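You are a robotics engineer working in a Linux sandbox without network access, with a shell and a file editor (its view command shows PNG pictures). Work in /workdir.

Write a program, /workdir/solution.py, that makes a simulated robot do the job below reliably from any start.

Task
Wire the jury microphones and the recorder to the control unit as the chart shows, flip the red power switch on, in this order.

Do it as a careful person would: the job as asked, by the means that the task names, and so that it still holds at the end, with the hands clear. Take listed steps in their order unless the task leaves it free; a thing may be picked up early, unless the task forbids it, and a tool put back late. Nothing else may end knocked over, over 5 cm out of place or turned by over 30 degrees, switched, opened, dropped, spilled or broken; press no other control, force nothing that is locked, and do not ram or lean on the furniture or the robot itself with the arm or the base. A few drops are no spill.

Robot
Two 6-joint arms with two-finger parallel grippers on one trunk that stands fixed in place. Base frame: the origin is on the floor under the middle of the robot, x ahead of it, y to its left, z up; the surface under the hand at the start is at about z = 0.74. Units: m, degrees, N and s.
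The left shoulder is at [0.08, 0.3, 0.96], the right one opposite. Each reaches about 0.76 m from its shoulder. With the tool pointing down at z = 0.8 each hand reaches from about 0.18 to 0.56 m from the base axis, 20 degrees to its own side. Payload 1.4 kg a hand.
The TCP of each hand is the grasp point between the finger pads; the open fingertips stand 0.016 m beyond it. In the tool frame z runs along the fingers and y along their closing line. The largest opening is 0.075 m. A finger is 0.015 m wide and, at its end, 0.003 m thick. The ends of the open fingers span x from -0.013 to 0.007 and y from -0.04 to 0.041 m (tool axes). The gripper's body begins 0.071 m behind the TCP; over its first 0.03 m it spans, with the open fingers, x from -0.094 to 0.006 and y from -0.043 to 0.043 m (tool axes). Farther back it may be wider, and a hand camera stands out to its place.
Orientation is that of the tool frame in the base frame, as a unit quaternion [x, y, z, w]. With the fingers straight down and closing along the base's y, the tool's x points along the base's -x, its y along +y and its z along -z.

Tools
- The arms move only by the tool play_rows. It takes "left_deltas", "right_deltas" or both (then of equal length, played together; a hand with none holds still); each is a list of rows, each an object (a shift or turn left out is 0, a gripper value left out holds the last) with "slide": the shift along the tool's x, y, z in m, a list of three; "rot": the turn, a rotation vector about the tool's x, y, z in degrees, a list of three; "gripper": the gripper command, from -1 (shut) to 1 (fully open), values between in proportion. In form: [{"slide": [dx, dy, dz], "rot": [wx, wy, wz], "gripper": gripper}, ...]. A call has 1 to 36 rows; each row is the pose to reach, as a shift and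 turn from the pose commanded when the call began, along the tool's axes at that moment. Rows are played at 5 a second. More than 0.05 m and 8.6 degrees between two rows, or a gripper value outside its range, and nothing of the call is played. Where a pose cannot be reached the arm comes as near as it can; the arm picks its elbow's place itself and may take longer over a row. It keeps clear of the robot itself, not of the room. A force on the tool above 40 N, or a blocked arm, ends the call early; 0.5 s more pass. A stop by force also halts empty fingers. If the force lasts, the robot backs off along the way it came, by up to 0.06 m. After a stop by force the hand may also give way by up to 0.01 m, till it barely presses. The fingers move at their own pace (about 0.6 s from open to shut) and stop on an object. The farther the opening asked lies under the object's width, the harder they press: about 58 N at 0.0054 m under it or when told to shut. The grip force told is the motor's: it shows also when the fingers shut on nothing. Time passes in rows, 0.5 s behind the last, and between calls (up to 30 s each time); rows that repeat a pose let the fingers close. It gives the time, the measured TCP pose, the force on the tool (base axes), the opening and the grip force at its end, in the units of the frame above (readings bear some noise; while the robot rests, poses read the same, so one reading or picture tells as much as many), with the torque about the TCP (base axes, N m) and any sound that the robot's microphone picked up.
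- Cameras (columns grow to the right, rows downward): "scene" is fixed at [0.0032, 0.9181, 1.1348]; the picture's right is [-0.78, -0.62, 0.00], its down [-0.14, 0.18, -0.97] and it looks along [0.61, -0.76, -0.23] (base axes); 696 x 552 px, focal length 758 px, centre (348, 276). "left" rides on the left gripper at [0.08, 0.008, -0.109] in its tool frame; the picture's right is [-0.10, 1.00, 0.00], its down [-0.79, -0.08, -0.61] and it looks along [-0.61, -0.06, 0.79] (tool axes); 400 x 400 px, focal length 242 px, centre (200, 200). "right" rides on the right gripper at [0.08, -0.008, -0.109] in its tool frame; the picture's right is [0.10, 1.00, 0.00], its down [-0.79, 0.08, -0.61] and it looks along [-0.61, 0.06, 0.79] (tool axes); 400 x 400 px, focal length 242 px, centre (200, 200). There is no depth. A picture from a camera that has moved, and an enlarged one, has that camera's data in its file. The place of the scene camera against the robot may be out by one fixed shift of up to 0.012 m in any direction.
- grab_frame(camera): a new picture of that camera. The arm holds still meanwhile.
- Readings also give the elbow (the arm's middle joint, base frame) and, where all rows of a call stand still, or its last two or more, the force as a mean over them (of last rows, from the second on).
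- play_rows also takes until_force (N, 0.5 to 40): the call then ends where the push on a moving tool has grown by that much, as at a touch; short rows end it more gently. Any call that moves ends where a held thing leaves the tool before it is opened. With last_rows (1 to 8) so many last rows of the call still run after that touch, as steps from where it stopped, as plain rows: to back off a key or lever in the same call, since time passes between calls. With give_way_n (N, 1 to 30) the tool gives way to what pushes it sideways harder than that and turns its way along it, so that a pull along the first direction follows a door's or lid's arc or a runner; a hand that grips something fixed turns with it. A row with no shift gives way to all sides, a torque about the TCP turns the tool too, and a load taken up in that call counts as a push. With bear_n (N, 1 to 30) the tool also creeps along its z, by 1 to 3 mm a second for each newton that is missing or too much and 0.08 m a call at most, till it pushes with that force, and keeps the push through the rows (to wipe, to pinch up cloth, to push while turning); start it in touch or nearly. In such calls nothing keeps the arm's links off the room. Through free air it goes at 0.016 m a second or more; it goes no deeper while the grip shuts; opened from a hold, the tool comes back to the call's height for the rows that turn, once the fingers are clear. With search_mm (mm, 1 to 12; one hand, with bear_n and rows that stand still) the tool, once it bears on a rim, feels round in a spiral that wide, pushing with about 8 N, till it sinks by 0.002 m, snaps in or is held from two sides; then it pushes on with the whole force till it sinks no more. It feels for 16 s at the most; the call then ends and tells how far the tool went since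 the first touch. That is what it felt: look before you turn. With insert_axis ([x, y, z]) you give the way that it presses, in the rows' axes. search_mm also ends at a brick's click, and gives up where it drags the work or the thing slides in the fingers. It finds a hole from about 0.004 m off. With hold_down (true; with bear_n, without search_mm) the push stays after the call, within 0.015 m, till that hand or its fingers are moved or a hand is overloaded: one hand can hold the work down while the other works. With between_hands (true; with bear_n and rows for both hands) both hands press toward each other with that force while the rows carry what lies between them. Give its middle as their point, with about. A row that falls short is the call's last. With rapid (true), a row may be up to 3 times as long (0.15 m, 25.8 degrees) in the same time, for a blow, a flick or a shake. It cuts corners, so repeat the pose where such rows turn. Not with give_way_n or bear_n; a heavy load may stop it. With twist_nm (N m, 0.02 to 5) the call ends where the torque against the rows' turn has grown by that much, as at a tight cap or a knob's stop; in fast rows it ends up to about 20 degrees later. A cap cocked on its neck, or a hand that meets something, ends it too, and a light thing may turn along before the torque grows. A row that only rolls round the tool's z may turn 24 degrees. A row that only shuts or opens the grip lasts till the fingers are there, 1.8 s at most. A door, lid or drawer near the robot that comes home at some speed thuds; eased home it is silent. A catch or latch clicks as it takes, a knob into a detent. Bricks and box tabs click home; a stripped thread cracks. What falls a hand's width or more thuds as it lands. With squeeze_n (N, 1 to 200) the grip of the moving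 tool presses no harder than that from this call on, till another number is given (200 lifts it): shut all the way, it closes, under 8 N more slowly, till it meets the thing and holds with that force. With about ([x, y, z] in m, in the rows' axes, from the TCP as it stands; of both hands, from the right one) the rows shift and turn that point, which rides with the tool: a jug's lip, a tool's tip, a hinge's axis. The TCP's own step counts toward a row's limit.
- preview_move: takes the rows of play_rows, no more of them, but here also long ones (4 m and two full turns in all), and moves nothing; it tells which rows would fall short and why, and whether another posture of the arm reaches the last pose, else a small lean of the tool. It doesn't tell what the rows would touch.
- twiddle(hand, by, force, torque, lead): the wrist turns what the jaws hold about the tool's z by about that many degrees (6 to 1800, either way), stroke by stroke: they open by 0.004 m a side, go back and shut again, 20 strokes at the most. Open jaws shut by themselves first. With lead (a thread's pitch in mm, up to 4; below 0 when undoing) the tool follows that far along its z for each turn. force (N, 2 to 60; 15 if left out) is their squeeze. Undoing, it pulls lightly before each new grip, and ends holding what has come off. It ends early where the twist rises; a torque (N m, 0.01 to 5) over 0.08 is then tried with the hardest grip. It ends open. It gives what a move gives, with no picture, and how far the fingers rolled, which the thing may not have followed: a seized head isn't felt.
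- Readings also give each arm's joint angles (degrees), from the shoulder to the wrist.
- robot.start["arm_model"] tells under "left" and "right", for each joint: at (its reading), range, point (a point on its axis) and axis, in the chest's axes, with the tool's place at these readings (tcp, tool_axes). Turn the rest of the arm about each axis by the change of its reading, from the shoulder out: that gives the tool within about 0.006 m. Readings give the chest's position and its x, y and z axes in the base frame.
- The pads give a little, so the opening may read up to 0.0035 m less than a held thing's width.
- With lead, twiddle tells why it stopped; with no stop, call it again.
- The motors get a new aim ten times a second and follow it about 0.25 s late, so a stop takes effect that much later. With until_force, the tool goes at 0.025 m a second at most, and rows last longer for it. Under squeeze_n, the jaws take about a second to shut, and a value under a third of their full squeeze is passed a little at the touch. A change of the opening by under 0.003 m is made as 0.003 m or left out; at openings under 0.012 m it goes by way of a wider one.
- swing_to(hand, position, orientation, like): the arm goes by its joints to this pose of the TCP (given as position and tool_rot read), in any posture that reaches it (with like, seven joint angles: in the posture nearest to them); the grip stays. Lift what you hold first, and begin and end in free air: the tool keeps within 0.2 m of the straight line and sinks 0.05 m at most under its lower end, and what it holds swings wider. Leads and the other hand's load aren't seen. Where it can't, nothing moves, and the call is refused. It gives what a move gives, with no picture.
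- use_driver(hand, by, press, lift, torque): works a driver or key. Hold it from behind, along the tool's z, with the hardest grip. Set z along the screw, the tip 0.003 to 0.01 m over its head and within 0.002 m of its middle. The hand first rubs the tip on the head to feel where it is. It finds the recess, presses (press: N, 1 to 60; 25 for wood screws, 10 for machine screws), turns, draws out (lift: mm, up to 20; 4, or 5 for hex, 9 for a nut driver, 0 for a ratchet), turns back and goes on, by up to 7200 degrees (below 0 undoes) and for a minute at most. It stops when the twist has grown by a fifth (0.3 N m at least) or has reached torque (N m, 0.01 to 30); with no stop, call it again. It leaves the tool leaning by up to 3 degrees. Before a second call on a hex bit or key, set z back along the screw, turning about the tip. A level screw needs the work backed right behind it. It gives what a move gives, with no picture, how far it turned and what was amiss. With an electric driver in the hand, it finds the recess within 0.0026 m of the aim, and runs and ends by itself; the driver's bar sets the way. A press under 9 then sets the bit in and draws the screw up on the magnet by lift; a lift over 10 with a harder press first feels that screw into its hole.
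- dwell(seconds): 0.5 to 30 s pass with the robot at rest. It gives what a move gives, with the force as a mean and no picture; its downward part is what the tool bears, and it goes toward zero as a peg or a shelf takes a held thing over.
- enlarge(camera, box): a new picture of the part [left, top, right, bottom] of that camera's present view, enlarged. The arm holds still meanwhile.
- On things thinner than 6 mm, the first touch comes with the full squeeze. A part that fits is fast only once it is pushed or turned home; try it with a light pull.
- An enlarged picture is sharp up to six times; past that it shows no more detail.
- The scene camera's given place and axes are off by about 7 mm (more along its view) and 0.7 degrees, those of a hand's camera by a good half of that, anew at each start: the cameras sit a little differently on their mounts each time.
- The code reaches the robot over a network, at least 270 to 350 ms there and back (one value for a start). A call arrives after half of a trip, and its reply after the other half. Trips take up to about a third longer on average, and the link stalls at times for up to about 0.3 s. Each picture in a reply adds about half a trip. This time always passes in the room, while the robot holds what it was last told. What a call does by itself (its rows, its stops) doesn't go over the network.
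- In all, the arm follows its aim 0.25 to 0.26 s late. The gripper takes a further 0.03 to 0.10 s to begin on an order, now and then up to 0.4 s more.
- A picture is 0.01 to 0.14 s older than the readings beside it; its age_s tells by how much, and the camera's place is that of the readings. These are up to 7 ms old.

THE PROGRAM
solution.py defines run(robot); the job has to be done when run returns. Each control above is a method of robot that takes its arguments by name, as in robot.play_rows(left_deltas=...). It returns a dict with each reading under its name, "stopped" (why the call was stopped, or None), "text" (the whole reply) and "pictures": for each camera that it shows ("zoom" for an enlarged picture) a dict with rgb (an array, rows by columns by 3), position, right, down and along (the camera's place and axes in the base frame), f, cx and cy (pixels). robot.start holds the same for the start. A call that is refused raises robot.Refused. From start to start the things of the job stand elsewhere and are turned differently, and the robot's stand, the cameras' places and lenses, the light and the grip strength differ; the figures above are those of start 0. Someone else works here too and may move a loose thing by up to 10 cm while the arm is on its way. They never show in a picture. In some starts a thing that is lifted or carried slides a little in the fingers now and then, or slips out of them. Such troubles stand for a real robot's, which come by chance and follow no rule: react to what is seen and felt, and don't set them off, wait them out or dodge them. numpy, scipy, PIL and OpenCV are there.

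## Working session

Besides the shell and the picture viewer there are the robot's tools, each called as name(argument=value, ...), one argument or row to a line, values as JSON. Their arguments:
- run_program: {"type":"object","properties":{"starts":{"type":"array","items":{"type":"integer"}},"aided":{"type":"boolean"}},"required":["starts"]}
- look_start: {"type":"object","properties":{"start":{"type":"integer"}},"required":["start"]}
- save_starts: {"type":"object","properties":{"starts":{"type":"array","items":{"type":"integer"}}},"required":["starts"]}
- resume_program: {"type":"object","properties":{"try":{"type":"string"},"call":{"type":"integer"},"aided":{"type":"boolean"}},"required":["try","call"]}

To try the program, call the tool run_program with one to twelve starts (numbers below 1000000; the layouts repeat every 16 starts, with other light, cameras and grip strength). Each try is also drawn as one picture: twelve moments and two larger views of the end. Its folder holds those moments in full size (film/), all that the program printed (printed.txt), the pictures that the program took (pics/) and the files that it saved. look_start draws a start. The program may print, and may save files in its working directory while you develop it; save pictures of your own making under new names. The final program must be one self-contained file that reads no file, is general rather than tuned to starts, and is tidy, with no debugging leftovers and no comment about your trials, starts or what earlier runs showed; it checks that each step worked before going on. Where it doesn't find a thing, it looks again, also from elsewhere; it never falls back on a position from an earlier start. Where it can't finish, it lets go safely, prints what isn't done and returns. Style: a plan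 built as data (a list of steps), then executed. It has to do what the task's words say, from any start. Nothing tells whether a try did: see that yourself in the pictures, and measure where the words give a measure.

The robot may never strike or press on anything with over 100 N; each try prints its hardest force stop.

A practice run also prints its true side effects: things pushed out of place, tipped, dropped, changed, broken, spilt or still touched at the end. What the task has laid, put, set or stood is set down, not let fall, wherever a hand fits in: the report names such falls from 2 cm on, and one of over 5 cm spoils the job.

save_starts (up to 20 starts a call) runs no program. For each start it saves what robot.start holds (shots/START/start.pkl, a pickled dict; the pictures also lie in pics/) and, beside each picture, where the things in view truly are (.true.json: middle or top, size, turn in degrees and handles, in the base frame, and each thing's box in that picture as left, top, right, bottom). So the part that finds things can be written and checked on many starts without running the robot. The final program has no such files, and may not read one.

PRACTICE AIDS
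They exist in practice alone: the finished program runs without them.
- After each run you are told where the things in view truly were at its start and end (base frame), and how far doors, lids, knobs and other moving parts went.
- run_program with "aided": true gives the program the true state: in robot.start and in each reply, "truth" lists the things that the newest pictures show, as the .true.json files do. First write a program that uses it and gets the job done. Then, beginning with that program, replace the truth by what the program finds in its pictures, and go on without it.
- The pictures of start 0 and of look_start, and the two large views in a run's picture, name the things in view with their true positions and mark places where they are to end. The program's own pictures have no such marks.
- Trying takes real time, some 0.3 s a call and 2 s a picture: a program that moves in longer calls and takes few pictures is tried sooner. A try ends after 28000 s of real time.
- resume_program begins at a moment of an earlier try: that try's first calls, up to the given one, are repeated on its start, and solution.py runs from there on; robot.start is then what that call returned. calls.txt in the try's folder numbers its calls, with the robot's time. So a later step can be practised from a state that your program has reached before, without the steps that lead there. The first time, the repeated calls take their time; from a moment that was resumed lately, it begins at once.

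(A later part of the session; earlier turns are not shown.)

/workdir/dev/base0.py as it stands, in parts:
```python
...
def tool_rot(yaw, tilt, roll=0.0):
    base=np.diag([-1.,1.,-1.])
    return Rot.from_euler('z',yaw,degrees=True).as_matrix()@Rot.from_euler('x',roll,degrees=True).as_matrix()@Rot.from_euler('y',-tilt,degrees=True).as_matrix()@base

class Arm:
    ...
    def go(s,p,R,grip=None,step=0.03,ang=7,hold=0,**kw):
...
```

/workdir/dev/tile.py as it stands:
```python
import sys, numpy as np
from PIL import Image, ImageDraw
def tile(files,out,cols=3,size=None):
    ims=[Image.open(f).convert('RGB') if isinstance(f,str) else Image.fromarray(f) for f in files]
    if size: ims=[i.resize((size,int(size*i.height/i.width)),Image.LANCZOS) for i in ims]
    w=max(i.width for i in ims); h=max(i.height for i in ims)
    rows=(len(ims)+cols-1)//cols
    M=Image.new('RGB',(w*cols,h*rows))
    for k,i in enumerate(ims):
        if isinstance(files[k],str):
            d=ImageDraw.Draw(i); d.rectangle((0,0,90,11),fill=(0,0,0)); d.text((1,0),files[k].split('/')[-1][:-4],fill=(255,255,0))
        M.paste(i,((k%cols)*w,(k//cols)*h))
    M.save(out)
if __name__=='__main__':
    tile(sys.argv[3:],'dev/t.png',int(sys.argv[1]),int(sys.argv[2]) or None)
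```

run_program(
  starts=[0],
)

```text
start 0: the program ran to its end; ended at 126 s after 98 calls; force stops 0; side effects: none; picture: runs/004_start0/film.png
truly, at the start (base frame, m): blue lead middle [0.485, 0.389, 0.743]; blue plug middle [0.444, 0.28, 0.747], turned 158.0 degrees; blue plug middle [0.494, 0.26, 0.747], turned 158.0 degrees; blue lead middle [0.488, -0.098, 0.743]; blue plug middle [0.418, 0.005, 0.747], turned 22.0 degrees; blue plug middle [0.468, 0.025, 0.747], turned 22.0 degrees; blue lead middle [0.412, -0.253, 0.743]; blue plug middle [0.362, -0.138, 0.747], turned 11.0 degrees; blue plug middle [0.415, -0.128, 0.747], turned 11.0 degrees; red lead middle [0.395, 0.327, 0.743]; red plug middle [0.372, 0.198, 0.747], turned 177.0 degrees; red plug middle [0.426, 0.195, 0.747], turned 177.0 degrees; red power switch middle [0.571, 0.22, 0.807], slid to 0.0 (shut 0.0, open 0.014); right jury microphone middle [0.657, -0.305, 0.863], turned -90.0 degrees; recorder middle [0.581, 0.403, 0.769], turned -85.0 degrees; control unit middle [0.596, 0.214, 0.769], turned -87.0 degrees
truly, at the end (base frame, m): blue lead middle [0.485, 0.389, 0.743]; blue plug middle [0.444, 0.28, 0.747], turned 158.0 degrees; blue plug middle [0.494, 0.26, 0.747], turned 158.0 degrees; blue lead middle [0.488, -0.098, 0.743]; blue plug middle [0.418, 0.005, 0.747], turned 22.0 degrees; blue plug middle [0.468, 0.025, 0.747], turned 22.0 degrees; blue lead middle [0.412, -0.253, 0.743]; blue plug middle [0.362, -0.138, 0.747], turned 11.0 degrees; blue plug middle [0.415, -0.128, 0.747], turned 11.0 degrees; red lead middle [0.395, 0.327, 0.743]; red plug middle [0.372, 0.198, 0.747], turned 177.0 degrees; red plug middle [0.426, 0.195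, 0.747], turned 177.0 degrees; red power switch middle [0.571, 0.22, 0.807], slid to 0.0 (shut 0.0, open 0.014); recorder middle [0.581, 0.403, 0.769], turned -85.0 degrees; right jury microphone middle [0.657, -0.305, 0.863], turned -90.0 degrees; control unit middle [0.596, 0.214, 0.769], turned -87.0 degrees
truly, parts that move: red power switch slides from 0 (shut) to 14 (open) mm: 0 at the start, 0 to 0 on the way, 0 at the end
0.48] F [-3.1, 0.5, 0.8] q [12.0, 30.0, 0.0, 94.3, 49.4, 86.3, -30.1] stop None []
right cmd [ 0.3885 -0.0878  0.8894] err mm [ 0.4  0.3 -0.6] deg [0.09 0.1  0.25] F [-3.3, -1.6, -0.7] q [35.3, 21.7, 0.0, 99.1, 44.7, 106.9, 48.4] stop None []
right cmd [ 0.4021 -0.0683  0.8658] err mm [ 1.   0.6 -0.1] deg [-0.17 -0.45  0.25] F [-2.8, -1.9, -0.3] q [34.2, 32.4, 0.0, 87.9, 51.5, 102.8, 57.2] stop None []
right cmd [ 0.4394 -0.0527  0.8888] err mm [-0.7  1.4 -0.1] deg [0.09 0.   0.43] F [-4.5, -4.0, -0.9] q [33.8, 40.9, 0.0, 68.5, 64.9, 105.5, 70.1] stop None []
right cmd [ 0.4516 -0.183   0.8789] err mm [-1.4 -0.9 -1.1] deg [-0.38  0.34 -0.48] F [2.9, -0.4, -0.7] q [15.3, 19.2, 0.0, 107.1, 27.6, 83.3, -13.6] stop None []
right cmd [ 0.4068 -0.2126  0.8759] err mm [-1.9  0.1 -1.4] deg [-0.55  0.68 -0.55] F [3.9, 2.1, -0.6] q [12.0, 7.8, 0.0, 123.1, 21.2, 80.8, -17.0] stop None []
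right cmd [ 0.3928 -0.1436  0.8602] err mm [-0.1  1.2 -0.6] deg [ 0.13 -0.01  0.22] F [-3.6, -1.4, -1.1] q [27.7, 12.4, 0.0, 121.2, 19.4, 100.4, 19.7] stop None []
right cmd [ 0.4577 -0.1164  0.9076] err mm [-0.1  0.5  0.7] deg [0.36 0.03 0.29] F [-4.4, -3.3, -0.9] q [31.3, 17.3, 0.0, 106.9, 21.7, 115.1, 32.6] stop None []
right cmd [ 0.4601 -0.1181  0.8756] err mm [-0.8 -0.6  0.6] deg [-0.09 -0.09 -0.43] F [0.3, 1.0, 1.3] q [30.1, 21.5, 0.0, 107.7, 19.3, 113.0, 32.3] stop None []
right cmd [ 0.4644 -0.0616  0.8992] err mm [-0.1 -1.4  0.5] deg [-0.04  0.19  0.15] F [-4.9, -4.7, -1.7] q [36.1, 42.0, 0.0, 65.8, 65.3, 120.3, 76.3] stop None []
right cmd [ 0.4334 -0.2343  0.8542] err mm [-1.1 -0.1  0. ] deg [-0.12 -0.23 -0.69] F [-4.0, -0.3, -0.3] q [11.2, 28.0, 0.0, 97.7, 45.5, 84.8, -32.1] stop None []
right cmd [ 0.4235 -0.1054  0.9184] err mm [-0.4  0.1  0. ] deg [0.16 0.03 0.37] F [-4.1, -2.7, -1.3] q [30.1, 23.5, 0.0, 89.9, 49.7, 104.3, 39.5] stop None []
right cmd [ 0.4499 -0.177   0.9104] err mm [ 1.9 -0.5  0.5] deg [-0.09 -0.43 -0.21] F [-5.1, -0.6, 0.3] q [17.3, 25.0, 0.0, 89.2, 48.3, 87.2, -9.7] stop None []
right cmd [ 0.4554 -0.1964  0.9196] err mm [-0.3 -2.2 -1.6] deg [-0.32  0.3  -0.61] F [5.7, 1.0, 1.3] q [12.7, 18.8, 0.0, 97.4, 40.8, 79.9, -22.7] stop None []
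right cmd [ 0.3973 -0.0825  0.9069] err mm [-0.7  1.7  0.3] deg [ 0.09 -0.03  0.36] F [-4.1, -3.3, -0.8] q [32.2, 28.7, 0.0, 84.0, 59.4, 99.4, 49.7] stop None []
right cmd [ 0.4  -0.35  0.9 ] err mm [-1.7 -0.7 -2.1] deg [-0.41  0.55 -0.31] F [-1.8, 0.3, -0.4] q [-8.7, 9.7, 0.0, 112.7, 38.2, 87.6, -8.0] stop None []
```

```bash
cd /workdir; ls runs/004_start0; cat > dev/a.py <<'E'
import pickle,sys
sys.path.insert(0,'dev')
from tile import tile
L=pickle.load(open('runs/004_start0/log.pkl','rb'))
g=lambda r:list(r['pictures'].values())[0]['rgb']
tile([g(r) for r in L[1:5]]+[g(L[i]) for i in (5,8,11,14,28,31,34,37)],'dev/t.png',4)
for r in L[1:5]: print({k:v for k,v in list(r['pictures'].values())[0].items() if k!='rgb'}, r['left_position'],r['left_finger_gap'])
E
python3 dev/a.py
```

```text
calls.txt
film
film.png
log.pkl
pics
printed.txt
solution.pyTraceback (most recent call last):
  File "/workdir/dev/a.py", line 7, in <module>
    for r in L[1:5]: print({k:v for k,v in list(r['pictures'].values())[0].items() if k!='rgb'}, r['left_position'],r['left_finger_gap'])
                                                                                                 ~^^^^^^^^^^^^^^^^^
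KeyError: 'left_position'
```

View /workdir/dev/t.png

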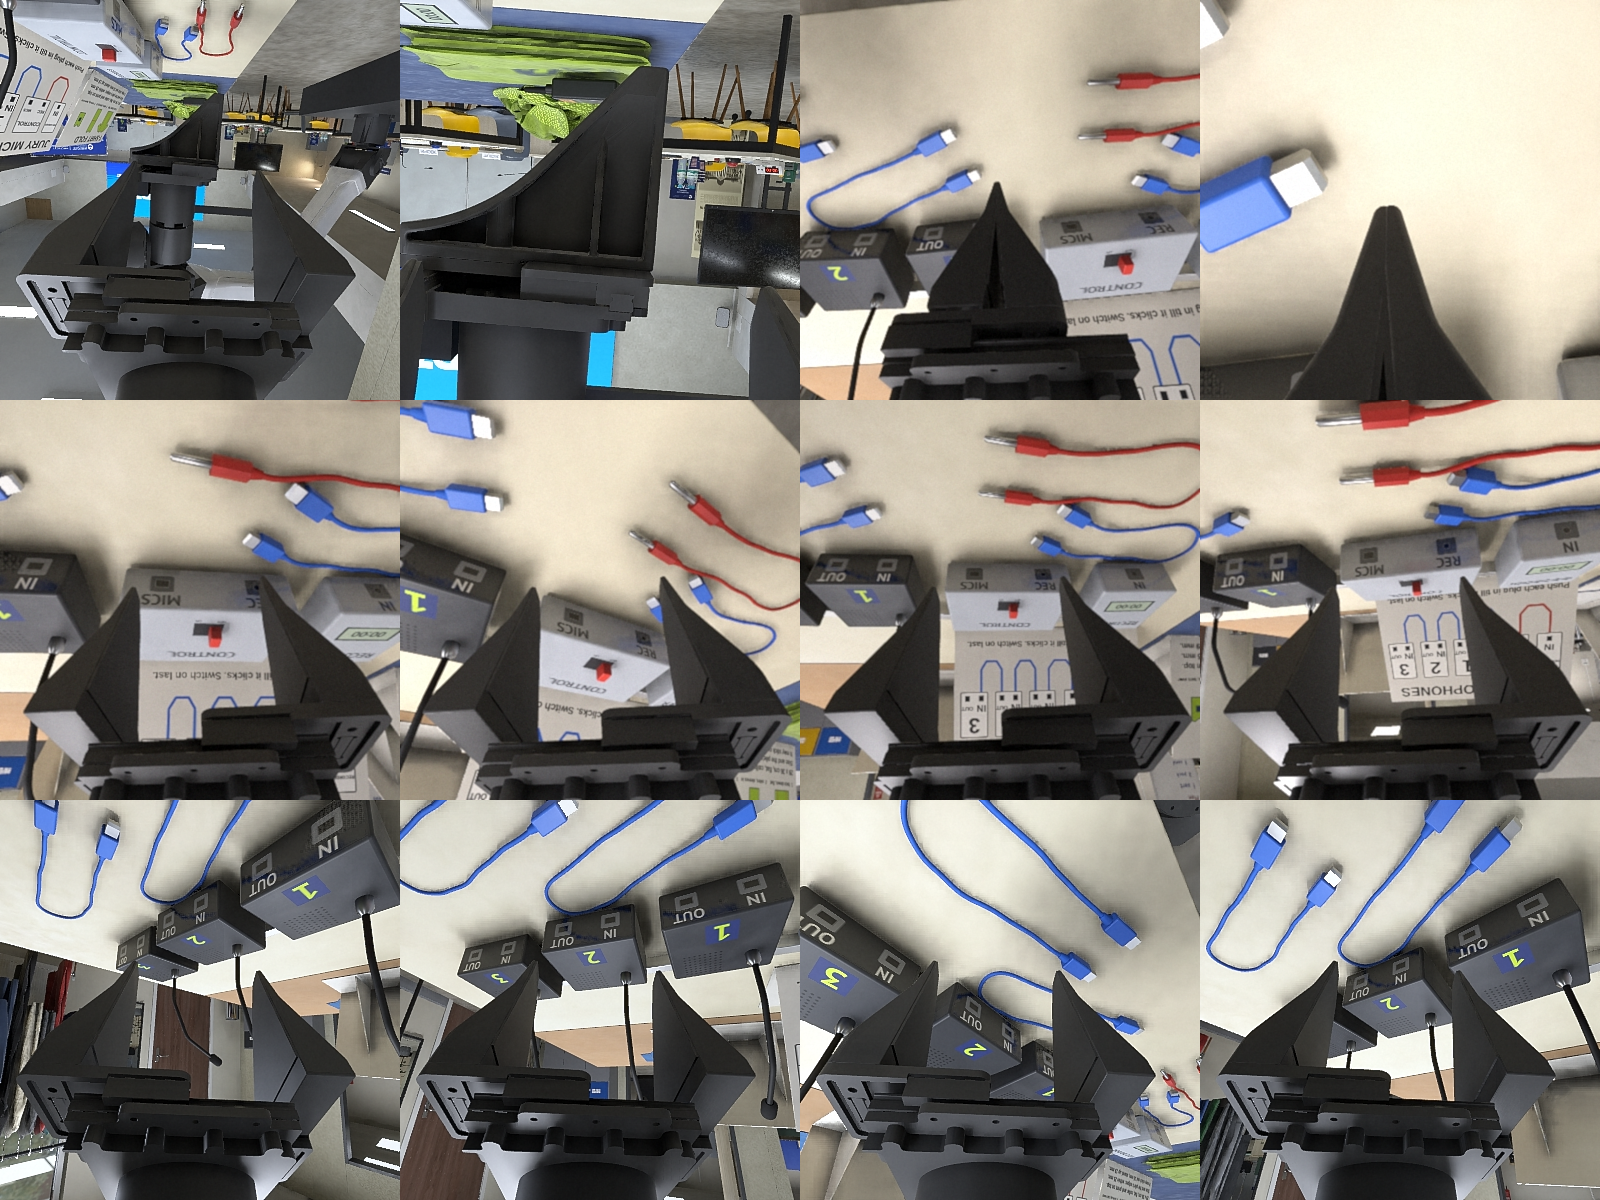

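```bash
cd /workdir; cat > dev/sfm.py <<'E'
import pickle,sys,re,numpy as np,cv2
from scipy.spatial.transform import Rotation as Rot
from scipy.optimize import least_squares
from scipy.sparse import lil_matrix
def cam(p):
    R=np.column_stack([p['right'],p['down'],p['along']]); return Rot.from_matrix(R).as_matrix(),np.array(p['position'])
def sfm(pics,masks):
    sift=cv2.SIFT_create(contrastThreshold=0.012,edgeThreshold=8)
    F=[]
    for p,m in zip(pics,masks):
        g=cv2.resize(cv2.cvtColor(p['rgb'],cv2.COLOR_RGB2GRAY),None,fx=2,fy=2,interpolation=cv2.INTER_CUBIC)
        k,d=sift.detectAndCompute(g,cv2.resize(m,None,fx=2,fy=2,interpolation=cv2.INTER_NEAREST))
        uv=(np.array([x.pt for x in k])+0.5-0.25)/2
        d=np.sqrt(d/d.sum(1,keepdims=True))
        F.append(((uv-[p['cx'],p['cy']])/p['f'],d))
    C=[cam(p) for p in pics]
    par={}
    def find(a):
        while par.setdefault(a,a)!=a: a=par[a]
        return a
    bf=cv2.BFMatcher()
    for i in range(len(pics)):
        for j in range(i):
            if C[i][0][:,2]@C[j][0][:,2]<0.7: continue
            m=[a for a,b in bf.knnMatch(F[i][1],F[j][1],k=2) if a.distance<0.75*b.distance]
            if len(m)<12: continue
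            a=np.array([F[i][0][x.queryIdx] for x in m]); b=np.array([F[j][0][x.trainIdx] for x in m])
            ra=np.c_[a,np.ones(len(a))]@C[i][0].T; rb=np.c_[b,np.ones(len(a))]@C[j][0].T
            t=C[i][1]-C[j][1]; n=np.cross(ra,t); n/=np.linalg.norm(n,axis=1,keepdims=True)
            ok=np.abs((n*rb).sum(1))<0.15
            if ok.sum()<12: continue
            m=[x for x,o in zip(m,ok) if o]; a=a[ok]; b=b[ok]
            E,inl=cv2.findEssentialMat(a,b,np.eye(3),cv2.RANSAC,0.999,0.8/241)
            if inl is None or inl.sum()<12: continue
            for x,o in zip(m,inl.ravel()):
                if o: par[find((i,x.queryIdx))]=find((j,x.trainIdx))
    tr={}
    for a in list(par): tr.setdefault(find(a),[]).append(a)
    tr=[t for t in tr.values() if len(t)>=3 and len({a[0] for a in t})==len(t)]
    X=[];obs=[]
    for t in tr:
        A=np.zeros((3,3));b=np.zeros(3)
        for i,k in t:
            r=C[i][0]@np.r_[F[i][0][k],1]; r/=np.linalg.norm(r); P=np.eye(3)-np.outer(r,r); A+=P; b+=P@C[i][1]
        x=np.linalg.solve(A+1e-6*np.eye(3),b)
        if all((x-C[i][1])@C[i][0][:,2]>0.05 for i,k in t) and np.linalg.norm(x-[0.5,0,0.8])<2:
            for i,k in t: obs.append((i,len(X),*F[i][0][k]))
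            X.append(x)
    return C,np.array(X),np.array(obs)
def ba(C,X,obs,iters=40,sp=0.01,sr=0.08,k1=False):
    n=len(C); R=np.array([c[0] for c in C]); T=np.array([c[1] for c in C]); R0=R.copy(); T0=T.copy(); X=X.copy()
    ci=obs[:,0].astype(int); pi=obs[:,1].astype(int); uv=obs[:,2:]; m=len(X)
    for it in range(iters):
        s=max(0.5,10*0.8**it)/241
        d=X[pi]-T[ci]; q=np.einsum('nji,nj->ni',R[ci],d); z=np.maximum(q[:,2:],0.02); e=q[:,:2]/z-uv
        w=1/(1+(e**2).sum(1)/s**2)/(0.5/241)**2
        Jq=np.zeros((len(e),2,3)); Jq[:,0,0]=Jq[:,1,1]=1/z[:,0]; Jq[:,:,2]=-q[:,:2]/z**2
        JX=np.einsum('nab,ncb->nac',Jq,R[ci]); Jc=np.concatenate([-JX,np.cross(JX,d[:,None,:])],2)
        U=np.zeros((n,6,6)); np.add.at(U,ci,w[:,None,None]*np.einsum('nai,naj->nij',Jc,Jc))
        V=np.zeros((m,3,3)); np.add.at(V,pi,w[:,None,None]*np.einsum('nai,naj->nij',JX,JX)); V+=np.eye(3)*300
        W=np.zeros((n,m,6,3)); W[ci,pi]=w[:,None,None]*np.einsum('nai,naj->nij',Jc,JX)
        gc=np.zeros((n,6)); np.add.at(gc,ci,w[:,None]*np.einsum('nai,na->ni',Jc,e))
        gx=np.zeros((m,3)); np.add.at(gx,pi,w[:,None]*np.einsum('nai,na->ni',JX,e))
        pw=np.r_[[1/sp**2]*3,[1/sr**2]*3]; U+=np.diag(pw)
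        gc+=pw*np.c_[T-T0,Rot.from_matrix(R@R0.transpose(0,2,1)).as_rotvec()]
        Vi=np.linalg.inv(V); Wm=W.transpose(0,2,1,3).reshape(6*n,m,3); Y=np.einsum('imk,mkl->iml',Wm,Vi)
        S=-Y.reshape(6*n,-1)@Wm.reshape(6*n,-1).T
        for i in range(n): S[6*i:6*i+6,6*i:6*i+6]+=U[i]
        dc=-np.linalg.solve(S,gc.ravel()-Y.reshape(6*n,-1)@gx.ravel())
        dx=-np.einsum('mkl,ml->mk',Vi,gx+np.einsum('imk,i->mk',Wm,dc))
        dc=dc.reshape(n,6); T+=dc[:,:3]; R=Rot.from_rotvec(dc[:,3:]).as_matrix()@R; X+=dx
    err=np.linalg.norm(e,axis=1)*241
    return R,T,X,err,np.linalg.inv(S)
def gripmask(pics):
    m=np.full((400,400),255,np.uint8)
    cv2.fillPoly(m,[np.array([[130,175],[150,175],[150,300],[245,300],[250,165],[275,165],[400,295],[400,400],[0,400],[0,300]])],0)
    return m
if __name__=='__main__':
    L=pickle.load(open('runs/004_start0/log.pkl','rb'))
    cal=[r for r in L[1:] if r['tag']=='cal']
    pics=[r['pictures'][r['side']] for r in cal]
    m=gripmask(pics)
    C,X,obs=sfm(pics,[m if r['side']=='left' else m[:,::-1].copy() for r in cal])
    R,T,X,err,cov=ba(C,X,obs)
    print(len(X),len(obs),np.percentile(err,[50,75,90]))
    for i in range(len(C)):
        print(i,(obs[err<1,0]==i).sum(),((T[i]-C[i][1])*1000).round(1),Rot.from_matrix(R[i]@C[i][0].T).as_rotvec(degrees=True).round(2))
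    pickle.dump((C,R,T,X,obs,err),open('dev/sfm0.pkl','wb'))
E
time python3 dev/sfm.py
```

```text
1491 6782 [0.22571969 0.60848181 5.93635228]
0 129 [-0.  -3.8  0. ] [0.87 1.5  1.66]
1 153 [ 3.5 -1.1 -6.4] [1.27 0.79 1.36]
2 142 [ 2.  -1.5 -3.5] [0.71 1.46 1.42]
3 82 [ 1.5 -4.3 -1.2] [1.31 1.26 1.54]
4 125 [ 2.3 -1.8 -4.7] [1.1  1.   1.73]
5 47 [-1.5 -2.6  3.3] [0.67 2.08 1.67]
6 163 [ 0.7 -4.1 -2.3] [1.03 1.34 1.63]
7 189 [ 1.9 -2.  -3.3] [0.99 1.14 1.62]
8 87 [-1.8 -3.3 -0.3] [0.09 2.32 1.61]
9 217 [ 1.2 -2.3 -3. ] [0.53 1.68 1.39]
10 159 [-0.1 -4.2 -0.3] [0.99 1.46 1.58]
11 209 [-0.6 -3.7 -2.5] [0.35 1.98 1.46]
12 85 [-1.3 -4.5 -0.8] [-0.13  2.41  1.42]
13 98 [ 2.5 -3.2 -0.6] [1.1  1.41 1.78]
14 184 [-0.  -3.5 -1.9] [0.49 1.81 1.49]
15 162 [-1.3 -4.8  2. ] [0.94 1.76 1.71]
16 197 [-1.5 -4.5 -1.3] [0.43 2.15 1.64]
17 138 [-0.9 -4.   1.9] [0.89 1.73 1.95]
18 255 [ 0.7 -2.3 -3. ] [0.34 1.86 1.52]
19 212 [ 2.8 -0.9 -5. ] [0.87 1.11 1.28]
20 158 [ 0.9 -4.1 -3.8] [1.17 1.09 1.49]
21 270 [-0.1 -4.  -2.2] [0.48 1.83 1.63]
22 98 [-1.6  6.3  1.4] [ 0.72 -2.21 -0.45]
23 87 [0.2 6.8 1.4] [ 0.77 -2.5  -0.43]
24 93 [-0.2  6.9  0.4] [ 0.83 -2.11 -0.63]
25 95 [2.1 0.5 5.3] [ 0.51 -0.63 -0.72]
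26 96 [0.5 4.1 4.7] [ 0.67 -1.16 -0.81]
27 68 [0.1 7.  2.8] [ 0.64 -2.24 -0.49]
28 79 [-1.6 -0.3 -1.2] [ 0.43 -1.84 -0.53]
29 81 [-2.7  1.3 -0.6] [ 0.2  -1.94 -0.66]
30 116 [-0.2  3.7  4.1] [ 0.6  -1.27 -0.66]
31 92 [0.2 4.9 3.9] [ 0.26 -1.51 -0.63]
32 84 [-0.7  5.6  3.3] [ 0.25 -1.78 -0.61]
33 102 [-3.   0.8  0.5] [ 0.44 -0.84 -0.71]
34 81 [-1.1  0.5 -0.2] [ 0.48 -0.78 -0.6 ]
35 69 [-0.4  1.   3.8] [ 0.91 -0.8  -0.45]
36 95 [-2.4  3.3  2.9] [ 1.1  -0.96 -0.67]
37 87 [-2.9  4.7  3.4] [ 1.01 -1.12 -0.5 ]
38 68 [0.4 6.2 2.7] [ 0.44 -1.98 -0.8 ]
39 78 [-2.1  2.   0.2] [ 0.12 -1.61 -0.67]
40 141 [-0.1  2.9  4.9] [ 0.66 -0.89 -0.66]
41 96 [-4.6  0.5 -0.7] [ 0.51 -1.58 -0.82]
42 125 [-5.   0.5 -0.9] [ 0.39 -1.09 -0.75]
43 107 [1.5 2.6 5. ] [ 0.4  -1.06 -0.76]
real	0m37.492s
user	0m56.284s
sys	0m0.786s
```

```bash
cd /workdir; cat > dev/kin.py <<'E'
import pickle,re,numpy as np
from scipy.spatial.transform import Rotation as Rot
from scipy.optimize import least_squares
L=pickle.load(open('runs/004_start0/log.pkl','rb')); st=L[0]
C,R,T,X,obs,err=pickle.load(open('dev/sfm0.pkl','rb'))
lines=[l for l in open('runs/004_start0/printed.txt') if ' cmd ' in l]
Q=[np.array(eval(re.search(r'q (\[.*?\])',l).group(1))) for l in lines]
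Qs=Q[4:26]+Q[27:49]; Qprev=[Q[3]]+Q[4:25]+[Q[2]]+Q[27:48]
J=[0,1,3,4,5,6]
def axes(side,q):
    m=st['arm_model'][side]; Rm=np.eye(3); t=np.zeros(3); out=[]
    for j in J:
        a=Rm@np.array(m['axis'][j]); p=Rm@np.array(m['point'][j])+t
        out.append((a,p+[0,0,0.96])); D=Rot.from_rotvec(a*np.radians(q[j]-m['at'][j])).as_matrix()
        Rm=D@Rm; t=D@(t-p)+p
    return out,Rm@np.array(m['tcp'])+t+[0,0,.96]
def pred(x,i,mode):
    side='left' if i<22 else 'right'; o=0 if i<22 else 12
    ax,tcp=axes(side,Qs[i]); Rc,Tc=C[i]
    Tc=Tc+Rc@x[o+6:o+9]/1000; Rc=Rc@Rot.from_rotvec(np.radians(x[o+9:o+12])).as_matrix()
    for j in range(5,-1,-1):
        a,p=ax[j]; dq=x[o+j]
        tau=a@np.cross((tcp+ax[3][1]*2)/3-p if j<3 else (tcp+ax[5][1])/2-p,[0,0,-1])
        if mode&1: dq+=x[31+j]*tau*5
        if mode&2: dq+=x[37+j]*np.sign(Qs[i][J[j]]-Qprev[i][J[j]])
        if mode&4: dq+=x[43+j+(6 if o else 0)]*(Qs[i][J[j]]-st['arm_model'][side]['at'][J[j]])/57
        D=Rot.from_rotvec(a*np.radians(dq)).as_matrix(); Rc=D@Rc; Tc=D@(Tc-p)+p
    return Rc,Tc
c0=np.array([0.5,0,0.8])
def res(x,mode):
    G=Rot.from_rotvec(np.radians(x[24:27])).as_matrix(); out=[]
    for i in range(44):
        Rc,Tc=pred(x,i,mode)
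        out.append(np.r_[(Tc-(G@(T[i]-c0)*(1+x[30]/100)+c0+x[27:30]/1000))*1000,Rot.from_matrix(Rc@(G@R[i]).T).as_rotvec(degrees=True)*4])
    pr=x*0.1; pr[9:12]*=10; pr[21:24]*=10; pr[27:30]*=0.1
    return np.r_[np.ravel(out),pr]
np.set_printoptions(suppress=True,linewidth=150,precision=2)
for mode in (0,1,2,3,4,7):
    s=least_squares(res,np.zeros(55),args=(mode,),loss='soft_l1'); r=s.fun[:264].reshape(44,6)
    print('mode',mode,'rms mm',r[:,:3].std(0),'deg',r[:,3:].std(0)/4)
    x=s.x; print('  L',x[:12],'\n  R',x[12:24],'\n  G',x[24:31],'\n  ',x[31:37],x[37:43],x[43:])
    if mode==3: pickle.dump(x,open('dev/kin0.pkl','wb'))
E
time python3 dev/kin.py
```

```text
mode 0 rms mm [0.91 0.91 1.33] deg [0.1  0.31 0.12]
  L [-1.28  0.26  0.56  1.53  0.07  1.26  1.82 -5.32 -0.85  0.14 -0.21 -0.22] 
  R [ 1.42  0.86 -0.23 -0.89  0.61  1.22  2.9   4.34 -6.86 -0.1  -0.21 -0.24] 
  G [-0.81  0.72  0.76 -6.3  10.08 -4.64  0.43] 
   [0. 0. 0. 0. 0. 0.] [0. 0. 0. 0. 0. 0.] [0. 0. 0. 0. 0. 0. 0. 0. 0. 0. 0. 0.]
mode 1 rms mm [0.93 0.95 1.25] deg [0.11 0.27 0.13]
  L [-1.28 -0.36 -0.07  1.63  0.09  1.28  1.89 -5.68 -0.27  0.12 -0.19 -0.19] 
  R [ 1.53  0.37 -0.97 -0.77  0.7   1.25  2.99  4.35 -6.38 -0.11 -0.27 -0.3 ] 
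  G [-0.84  0.33  0.8  -5.02 10.59 -1.04  0.23] 
   [-0.    0.12  0.37  0.53 -1.31  0.68] [0. 0. 0. 0. 0. 0.] [0. 0. 0. 0. 0. 0. 0. 0. 0. 0. 0. 0.]
mode 2 rms mm [0.88 0.86 1.28] deg [0.1  0.31 0.1 ]
  L [-1.22  0.65  0.18  1.59  0.05  1.31  1.72 -4.87 -0.42  0.18 -0.19 -0.19] 
  R [ 1.3   1.25 -0.54 -0.86  0.58  1.16  2.69  4.87 -6.97 -0.09 -0.16 -0.19] 
  G [-0.79  0.84  0.72 -5.42  9.54 -5.09  0.2 ] 
   [ 0.  0.  0. -0.  0. -0.] [-0.1  -0.05  0.06  0.07 -0.04 -0.07] [0. 0. 0. 0. 0. 0. 0. 0. 0. 0. 0. 0.]
mode 3 rms mm [0.89 0.9  1.21] deg [0.11 0.28 0.12]
  L [-1.2   0.06 -0.42  1.68  0.05  1.3   1.81 -5.18  0.15  0.16 -0.16 -0.17] 
  R [ 1.4   0.72 -1.18 -0.75  0.64  1.23  2.89  4.75 -6.47 -0.09 -0.21 -0.24] 
  G [-0.81  0.56  0.72 -4.69  9.9  -2.26  0.02] 
   [-0.    0.14  0.37  0.6  -1.11  0.33] [-0.09 -0.04  0.07  0.11 -0.06 -0.07] [0. 0. 0. 0. 0. 0. 0. 0. 0. 0. 0. 0.]
mode 4 rms mm [0.82 0.91 1.19] deg [0.16 0.21 0.14]
  L [-1.02 -0.65  1.41  1.11  0.05  1.39  1.61 -3.1  -1.83  0.16 -0.17 -0.19] 
  R [ 1.42 -0.55  0.47 -0.94  0.4   1.56  4.37  4.7  -4.23  0.03 -0.56 -0.56] 
  G [-0.89  0.42  0.67 -9.49 10.74  1.95 -0.51] 
   [-0.  0.  0.  0.  0.  0.] [-0.  0.  0.  0.  0.  0.] [-0.32 -0.7  -1.02 -0.62  0.17 -0.2   0.92 -0.48 -1.43 -1.73  1.24  0.19]
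mode 7 rms mm [0.76 0.89 1.21] deg [0.14 0.2  0.1 ]
  L [-0.89 -0.11  2.21  1.3   0.1   1.42  1.51 -2.4  -1.64 -0.02 -0.16 -0.18] 
  R [ 0.93 -0.37  1.77 -0.93  0.35  1.47  4.35  4.94 -3.91 -0.25 -0.46 -0.47] 
  G [ -0.81   0.65   0.52 -10.1    9.12   0.73  -0.43] 
   [ 0.   -0.08 -0.81  0.98 -3.66  0.07] [-0.11 -0.06  0.05  0.06 -0.08 -0.07] [-0.12 -0.59 -1.13 -0.26 -1.22 -0.04  1.47 -0.5  -1.59 -1.54 -0.41  0.39]
real	1m16.054s
user	1m25.552s
sys	0m0.080s
```

```bash
cd /workdir; sed -i 's/^        print(s.side,.*$/        s.q=s.last[s.side+"_joint angles"]/' dev/base0.py; cat dev/base0.py > solution.py; cat >> solution.py <<'E'
LOG=[]
def snap(A,tag,box=None):
    r=A.r.grab_frame(camera=A.side) if box is None else A.r.enlarge(camera=A.side,box=[int(b) for b in box])
    p=dict(list(r['pictures'].values())[0]); p['tag']=tag; p['side']=A.side; p['q']=A.q; LOG.append(p); return p
def zoom(A,p,X,w,tag):
    d=np.array(X)-p['position']; u=200+p['f']*(d@p['right'])/(d@p['along']); v=200+p['f']*(d@p['down'])/(d@p['along'])
    u=np.clip(u,w/2,400-w/2); v=np.clip(v,w/2,400-w/2)
    return snap(A,tag,[u-w/2,v-w/2,u+w/2,v+w/2])
def run(robot):
    L=Arm(robot,'left'); R=Arm(robot,'right')
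    A=R
    A.go([0.48,-0.29,0.84],tool_rot(0,50)); p=snap(A,'mic3'); zoom(A,p,[0.546,-0.305,0.765],180,'mic3z'); zoom(A,p,[0.546,-0.277,0.765],70,'mic3in')
    A.go([0.47,0.02,0.84],tool_rot(0,50)); p=snap(A,'mic1'); zoom(A,p,[0.535,0.02,0.765],180,'mic1z'); zoom(A,p,[0.535,0.045,0.765],70,'mic1in')
    for yaw,tilt,pos in ((20,60,[0.40,-0.14,0.82]),(100,0,[0.36,-0.11,0.82]),(100,30,[0.36,-0.12,0.80])):
        A.go(pos,tool_rot(yaw,tilt)); p=snap(A,'blue'); zoom(A,p,[0.362,-0.138,0.747],130,'bluez')
    A.go([0.40,-0.35,0.90],tool_rot(0,20))
    A=L
    A.go([0.46,0.40,0.84],tool_rot(0,50)); p=snap(A,'rec'); zoom(A,p,[0.521,0.40,0.77],180,'recz'); zoom(A,p,[0.521,0.40,0.765],70,'recin')
    A.go([0.465,0.21,0.84],tool_rot(0,50)); p=snap(A,'ctl'); zoom(A,p,[0.536,0.21,0.77],260,'ctlz'); zoom(A,p,[0.536,0.165,0.765],70,'ctlmics'); zoom(A,p,[0.536,0.26,0.765],70,'ctlrec')
    A.go([0.53,0.21,0.88],tool_rot(0,0)); p=snap(A,'sw'); zoom(A,p,[0.571,0.22,0.8],100,'swz')
    for yaw,tilt,pos in ((0,60,[0.41,0.20,0.82]),(-90,0,[0.372,0.17,0.82]),(-90,30,[0.372,0.18,0.80])):
        A.go(pos,tool_rot(yaw,tilt)); p=snap(A,'red'); zoom(A,p,[0.372,0.198,0.747],160,'redz')
    pickle.dump(LOG,open('log.pkl','wb'))
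E
```

```text
(no output)
```

run_program(
  starts=[0],
)

```text
start 0: the program ran to its end; ended at 48 s after 39 calls; force stops 0; side effects: none; picture: runs/005_start0/film.png
truly, at the start (base frame, m): blue lead middle [0.485, 0.389, 0.743]; blue plug middle [0.444, 0.28, 0.747], turned 158.0 degrees; blue plug middle [0.494, 0.26, 0.747], turned 158.0 degrees; blue lead middle [0.488, -0.098, 0.743]; blue plug middle [0.418, 0.005, 0.747], turned 22.0 degrees; blue plug middle [0.468, 0.025, 0.747], turned 22.0 degrees; blue lead middle [0.412, -0.253, 0.743]; blue plug middle [0.362, -0.138, 0.747], turned 11.0 degrees; blue plug middle [0.415, -0.128, 0.747], turned 11.0 degrees; red lead middle [0.395, 0.327, 0.743]; red plug middle [0.372, 0.198, 0.747], turned 177.0 degrees; red plug middle [0.426, 0.195, 0.747], turned 177.0 degrees; red power switch middle [0.571, 0.22, 0.807], slid to 0.0 (shut 0.0, open 0.014); right jury microphone middle [0.657, -0.305, 0.863], turned -90.0 degrees; recorder middle [0.581, 0.403, 0.769], turned -85.0 degrees; control unit middle [0.596, 0.214, 0.769], turned -87.0 degrees
truly, at the end (base frame, m): blue lead middle [0.485, 0.389, 0.743]; blue plug middle [0.444, 0.28, 0.747], turned 158.0 degrees; blue plug middle [0.494, 0.26, 0.747], turned 158.0 degrees; blue lead middle [0.488, -0.098, 0.743]; blue plug middle [0.418, 0.005, 0.747], turned 22.0 degrees; blue plug middle [0.468, 0.025, 0.747], turned 22.0 degrees; blue lead middle [0.412, -0.253, 0.743]; blue plug middle [0.362, -0.138, 0.747], turned 11.0 degrees; blue plug middle [0.415, -0.128, 0.747], turned 11.0 degrees; red lead middle [0.395, 0.327, 0.743]; red plug middle [0.372, 0.198, 0.747], turned 177.0 degrees;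 red plug middle [0.426, 0.195, 0.747], turned 177.0 degrees; red power switch middle [0.571, 0.22, 0.807], slid to 0.0 (shut 0.0, open 0.014); control unit middle [0.596, 0.214, 0.769], turned -87.0 degrees; right jury microphone middle [0.657, -0.305, 0.863], turned -90.0 degrees; left jury microphone middle [0.643, 0.019, 0.863], turned -87.0 degrees
truly, parts that move: red power switch slides from 0 (shut) to 14 (open) mm: 0 at the start, 0 to 0 on the way, 0 at the end
```

```bash
cd /workdir; cat > dev/a.py <<'E'
import pickle,sys,numpy as np
sys.path.insert(0,'dev')
from tile import tile
L=pickle.load(open('runs/005_start0/log.pkl','rb'))
s=[(i,p) for i,p in enumerate(L) if p['f']>250]
print([(i,p['tag']) for i,p in s])
tile([p['rgb'][::-1,::-1].copy() for i,p in s],'dev/t.png',4)
E
python3 dev/a.py
```

```text
[(1, 'mic3z'), (2, 'mic3in'), (4, 'mic1z'), (5, 'mic1in'), (7, 'bluez'), (9, 'bluez'), (11, 'bluez'), (13, 'recz'), (14, 'recin'), (16, 'ctlz'), (17, 'ctlmics'), (18, 'ctlrec'), (20, 'swz'), (22, 'redz'), (24, 'redz'), (26, 'redz')]
```

View /workdir/dev/t.png

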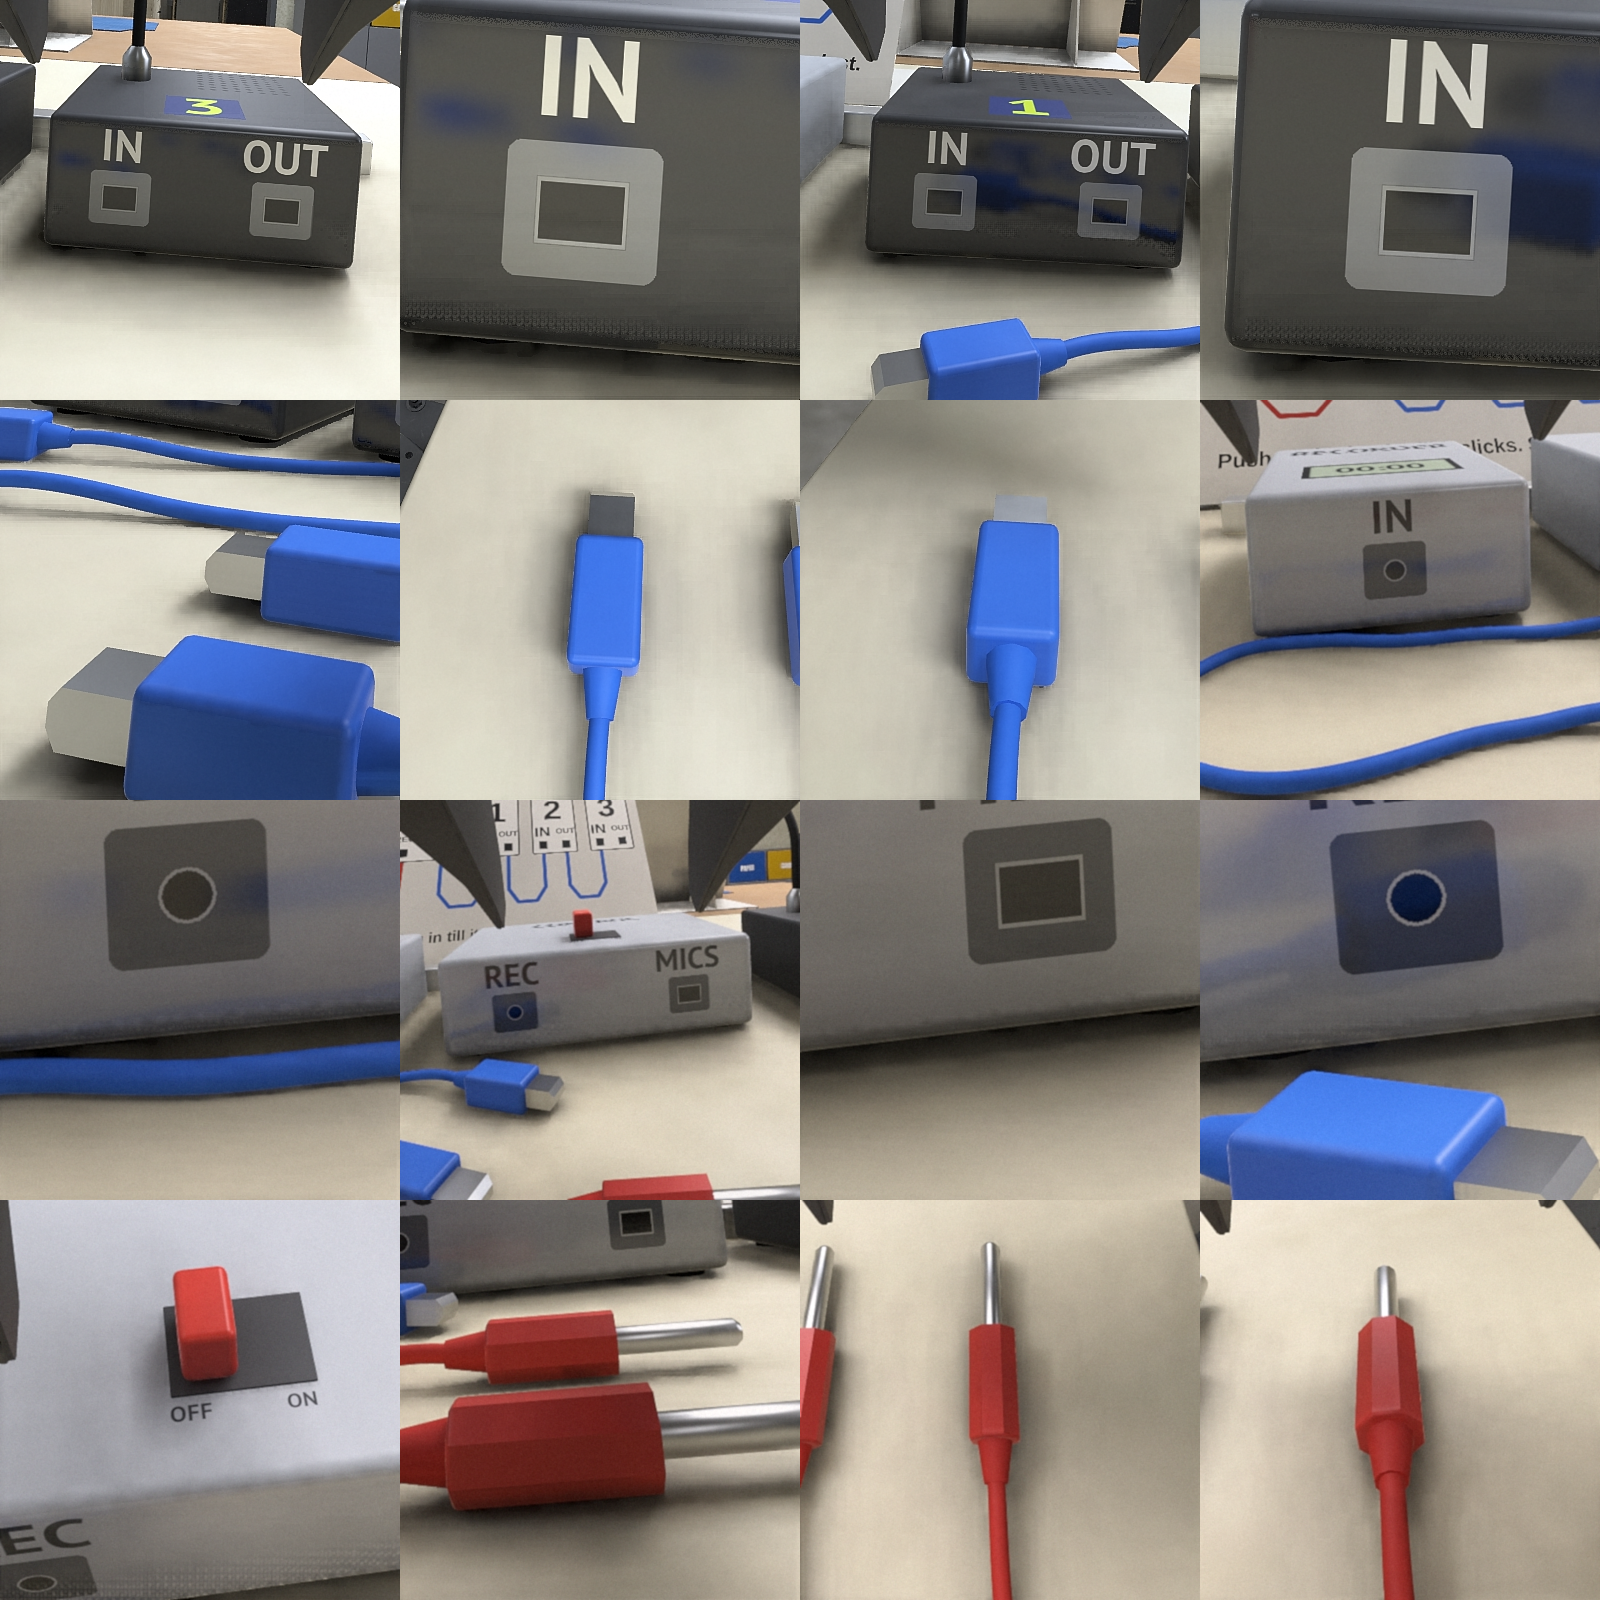

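```bash
cd /workdir; cat > dev/rect.py <<'E'
import pickle,numpy as np,cv2,sys
sys.path.insert(0,'dev')
from scipy.spatial.transform import Rotation as Rot
from PIL import Image
st=pickle.load(open('shots/0/start.pkl','rb')); L=pickle.load(open('runs/005_start0/log.pkl','rb'))
X={'left':np.array([-1.28,0.26,0.56,1.53,0.07,1.26,1.82,-5.32,-0.85,0.14,-0.21,-0.22]),'right':np.array([1.42,0.86,-0.23,-0.89,0.61,1.22,2.9,4.34,-6.86,-0.1,-0.21,-0.24])}
J=[0,1,3,4,5,6]
def axes(side,q):
    m=st['arm_model'][side]; Rm=np.eye(3); t=np.zeros(3); out=[]
    for j in J:
        a=Rm@np.array(m['axis'][j]); p=Rm@np.array(m['point'][j])+t
        out.append((a,p+[0,0,0.96])); D=Rot.from_rotvec(a*np.radians(q[j]-m['at'][j])).as_matrix()
        Rm=D@Rm; t=D@(t-p)+p
    return out
def pose(p):
    x=X[p['side']]; Rc=Rot.from_matrix(np.column_stack([p['right'],p['down'],p['along']])).as_matrix(); Tc=p['position']+Rc@x[6:9]/1000
    Rc=Rc@Rot.from_rotvec(np.radians(x[9:12])).as_matrix()
    for (a,c),d in list(zip(axes(p['side'],p['q']),x[:6]))[::-1]:
        D=Rot.from_rotvec(a*np.radians(d)).as_matrix(); Rc=D@Rc; Tc=D@(Tc-c)+c
    return Rc,Tc
def rect(p,o,yaw,w,s=4):
    R,T=pose(p); a=np.radians(yaw); u=np.array([np.sin(a),-np.cos(a),0])
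    U,V=np.meshgrid((np.arange(w*s)+.5)/s-w/2,70-(np.arange(80*s)+.5)/s)
    P=np.array([o[0],o[1],0.74])+U[...,None]*u/1000+V[...,None]*np.array([0,0,.001]); q=(P-T)@R
    im=cv2.remap(p['rgb'],(p['f']*q[...,0]/q[...,2]+p['cx']-.5).astype('f4'),(p['f']*q[...,1]/q[...,2]+p['cy']-.5).astype('f4'),cv2.INTER_CUBIC)
    for k in range(-100,101,10):
        x=int((k+w/2)*s); cv2.line(im,(x,0),(x,8),(255,0,0)); cv2.putText(im,str(k),(x-8,20),0,0.35,(255,0,0))
    for k in range(0,70,10):
        y=int((70-k)*s); cv2.line(im,(0,y),(8,y),(255,0,0)); cv2.putText(im,str(k),(10,y+3),0,0.35,(255,0,0))
    return im
if __name__=='__main__':
    a=rect(L[1],(0.5455,-0.305),0,200); b=rect(L[4],(0.5317,0.013),3,200); c=rect(L[13],(0.5212,0.398),5,200); d=rect(L[16],(0.536,0.211),3,200)
    Image.fromarray(np.vstack([np.hstack([a,b]),np.hstack([c,d])])).save('dev/t.png')
E
python3 dev/rect.py
```

```text
(no output)
```

View /workdir/dev/t.png

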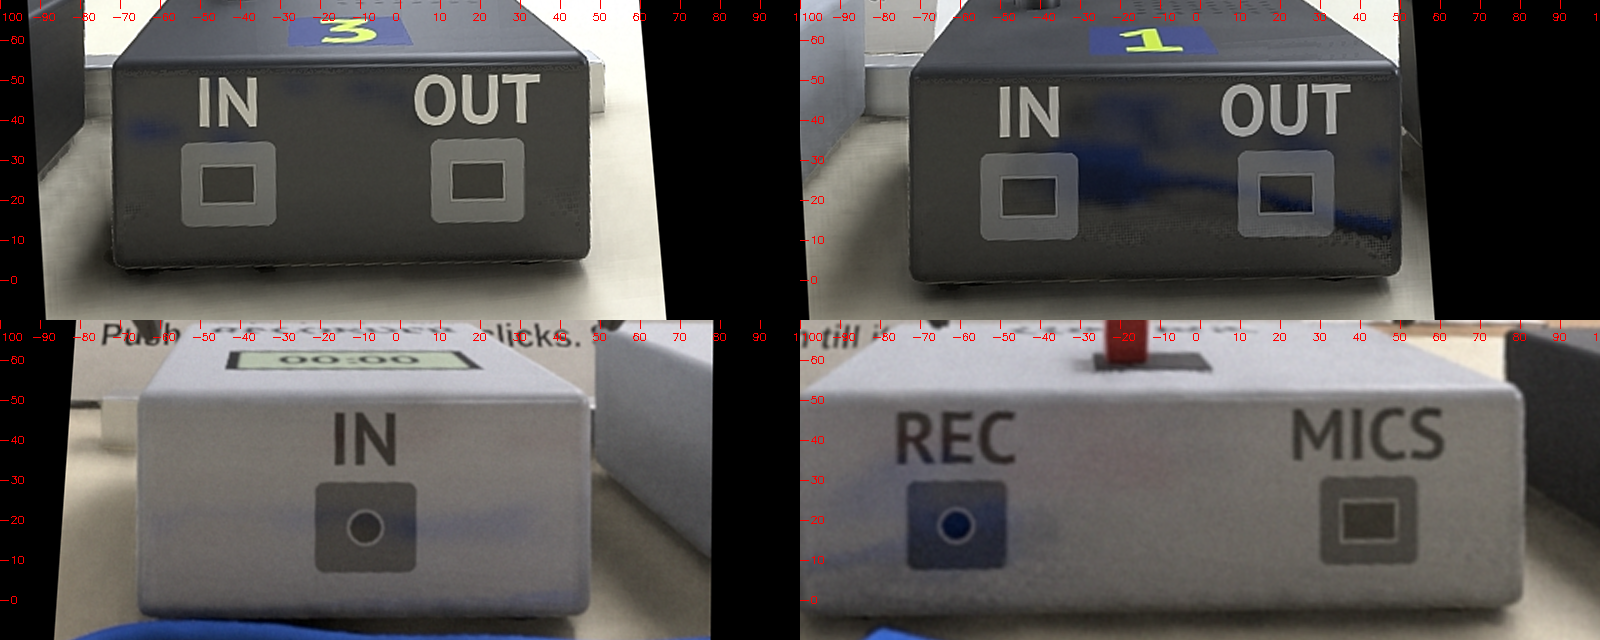

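```bash
cd /workdir; cat > dev/a.py <<'E'
import pickle,sys,numpy as np,cv2
sys.path.insert(0,'dev')
from tile import tile
from scipy.spatial.transform import Rotation as Rot
ims=[]
for s in range(16):
    d=pickle.load(open(f'shots/{s}/start.pkl','rb'))
    for side in ('left','right'):
        p=d['pictures'][side]
        ims.append(p['rgb'][::-1,::-1][120:,:].copy())
        if s<2:
            R=Rot.from_quat(d[side+'_tool_rot']).as_matrix(); print(side,(R.T@(p['position']-d[side+'_position'])).round(4),(R.T@np.column_stack([p['right'],p['down'],p['along']])).T.round(3).tolist())
tile(ims[:24],'dev/t.png',6,266)
E
python3 dev/a.py
```

```text
left [ 0.0801  0.0083 -0.1081] [[-0.099, 0.995, 0.0], [-0.786, -0.078, -0.613], [-0.611, -0.061, 0.79]]
right [ 0.0796 -0.0079 -0.1086] [[0.095, 0.995, 0.001], [-0.787, 0.075, -0.612], [-0.609, 0.058, 0.791]]
left [ 0.08    0.008  -0.1081] [[-0.099, 0.995, 0.002], [-0.786, -0.077, -0.613], [-0.61, -0.062, 0.79]]
right [ 0.0794 -0.0084 -0.1089] [[0.095, 0.996, 0.001], [-0.787, 0.076, -0.612], [-0.609, 0.057, 0.791]]
```

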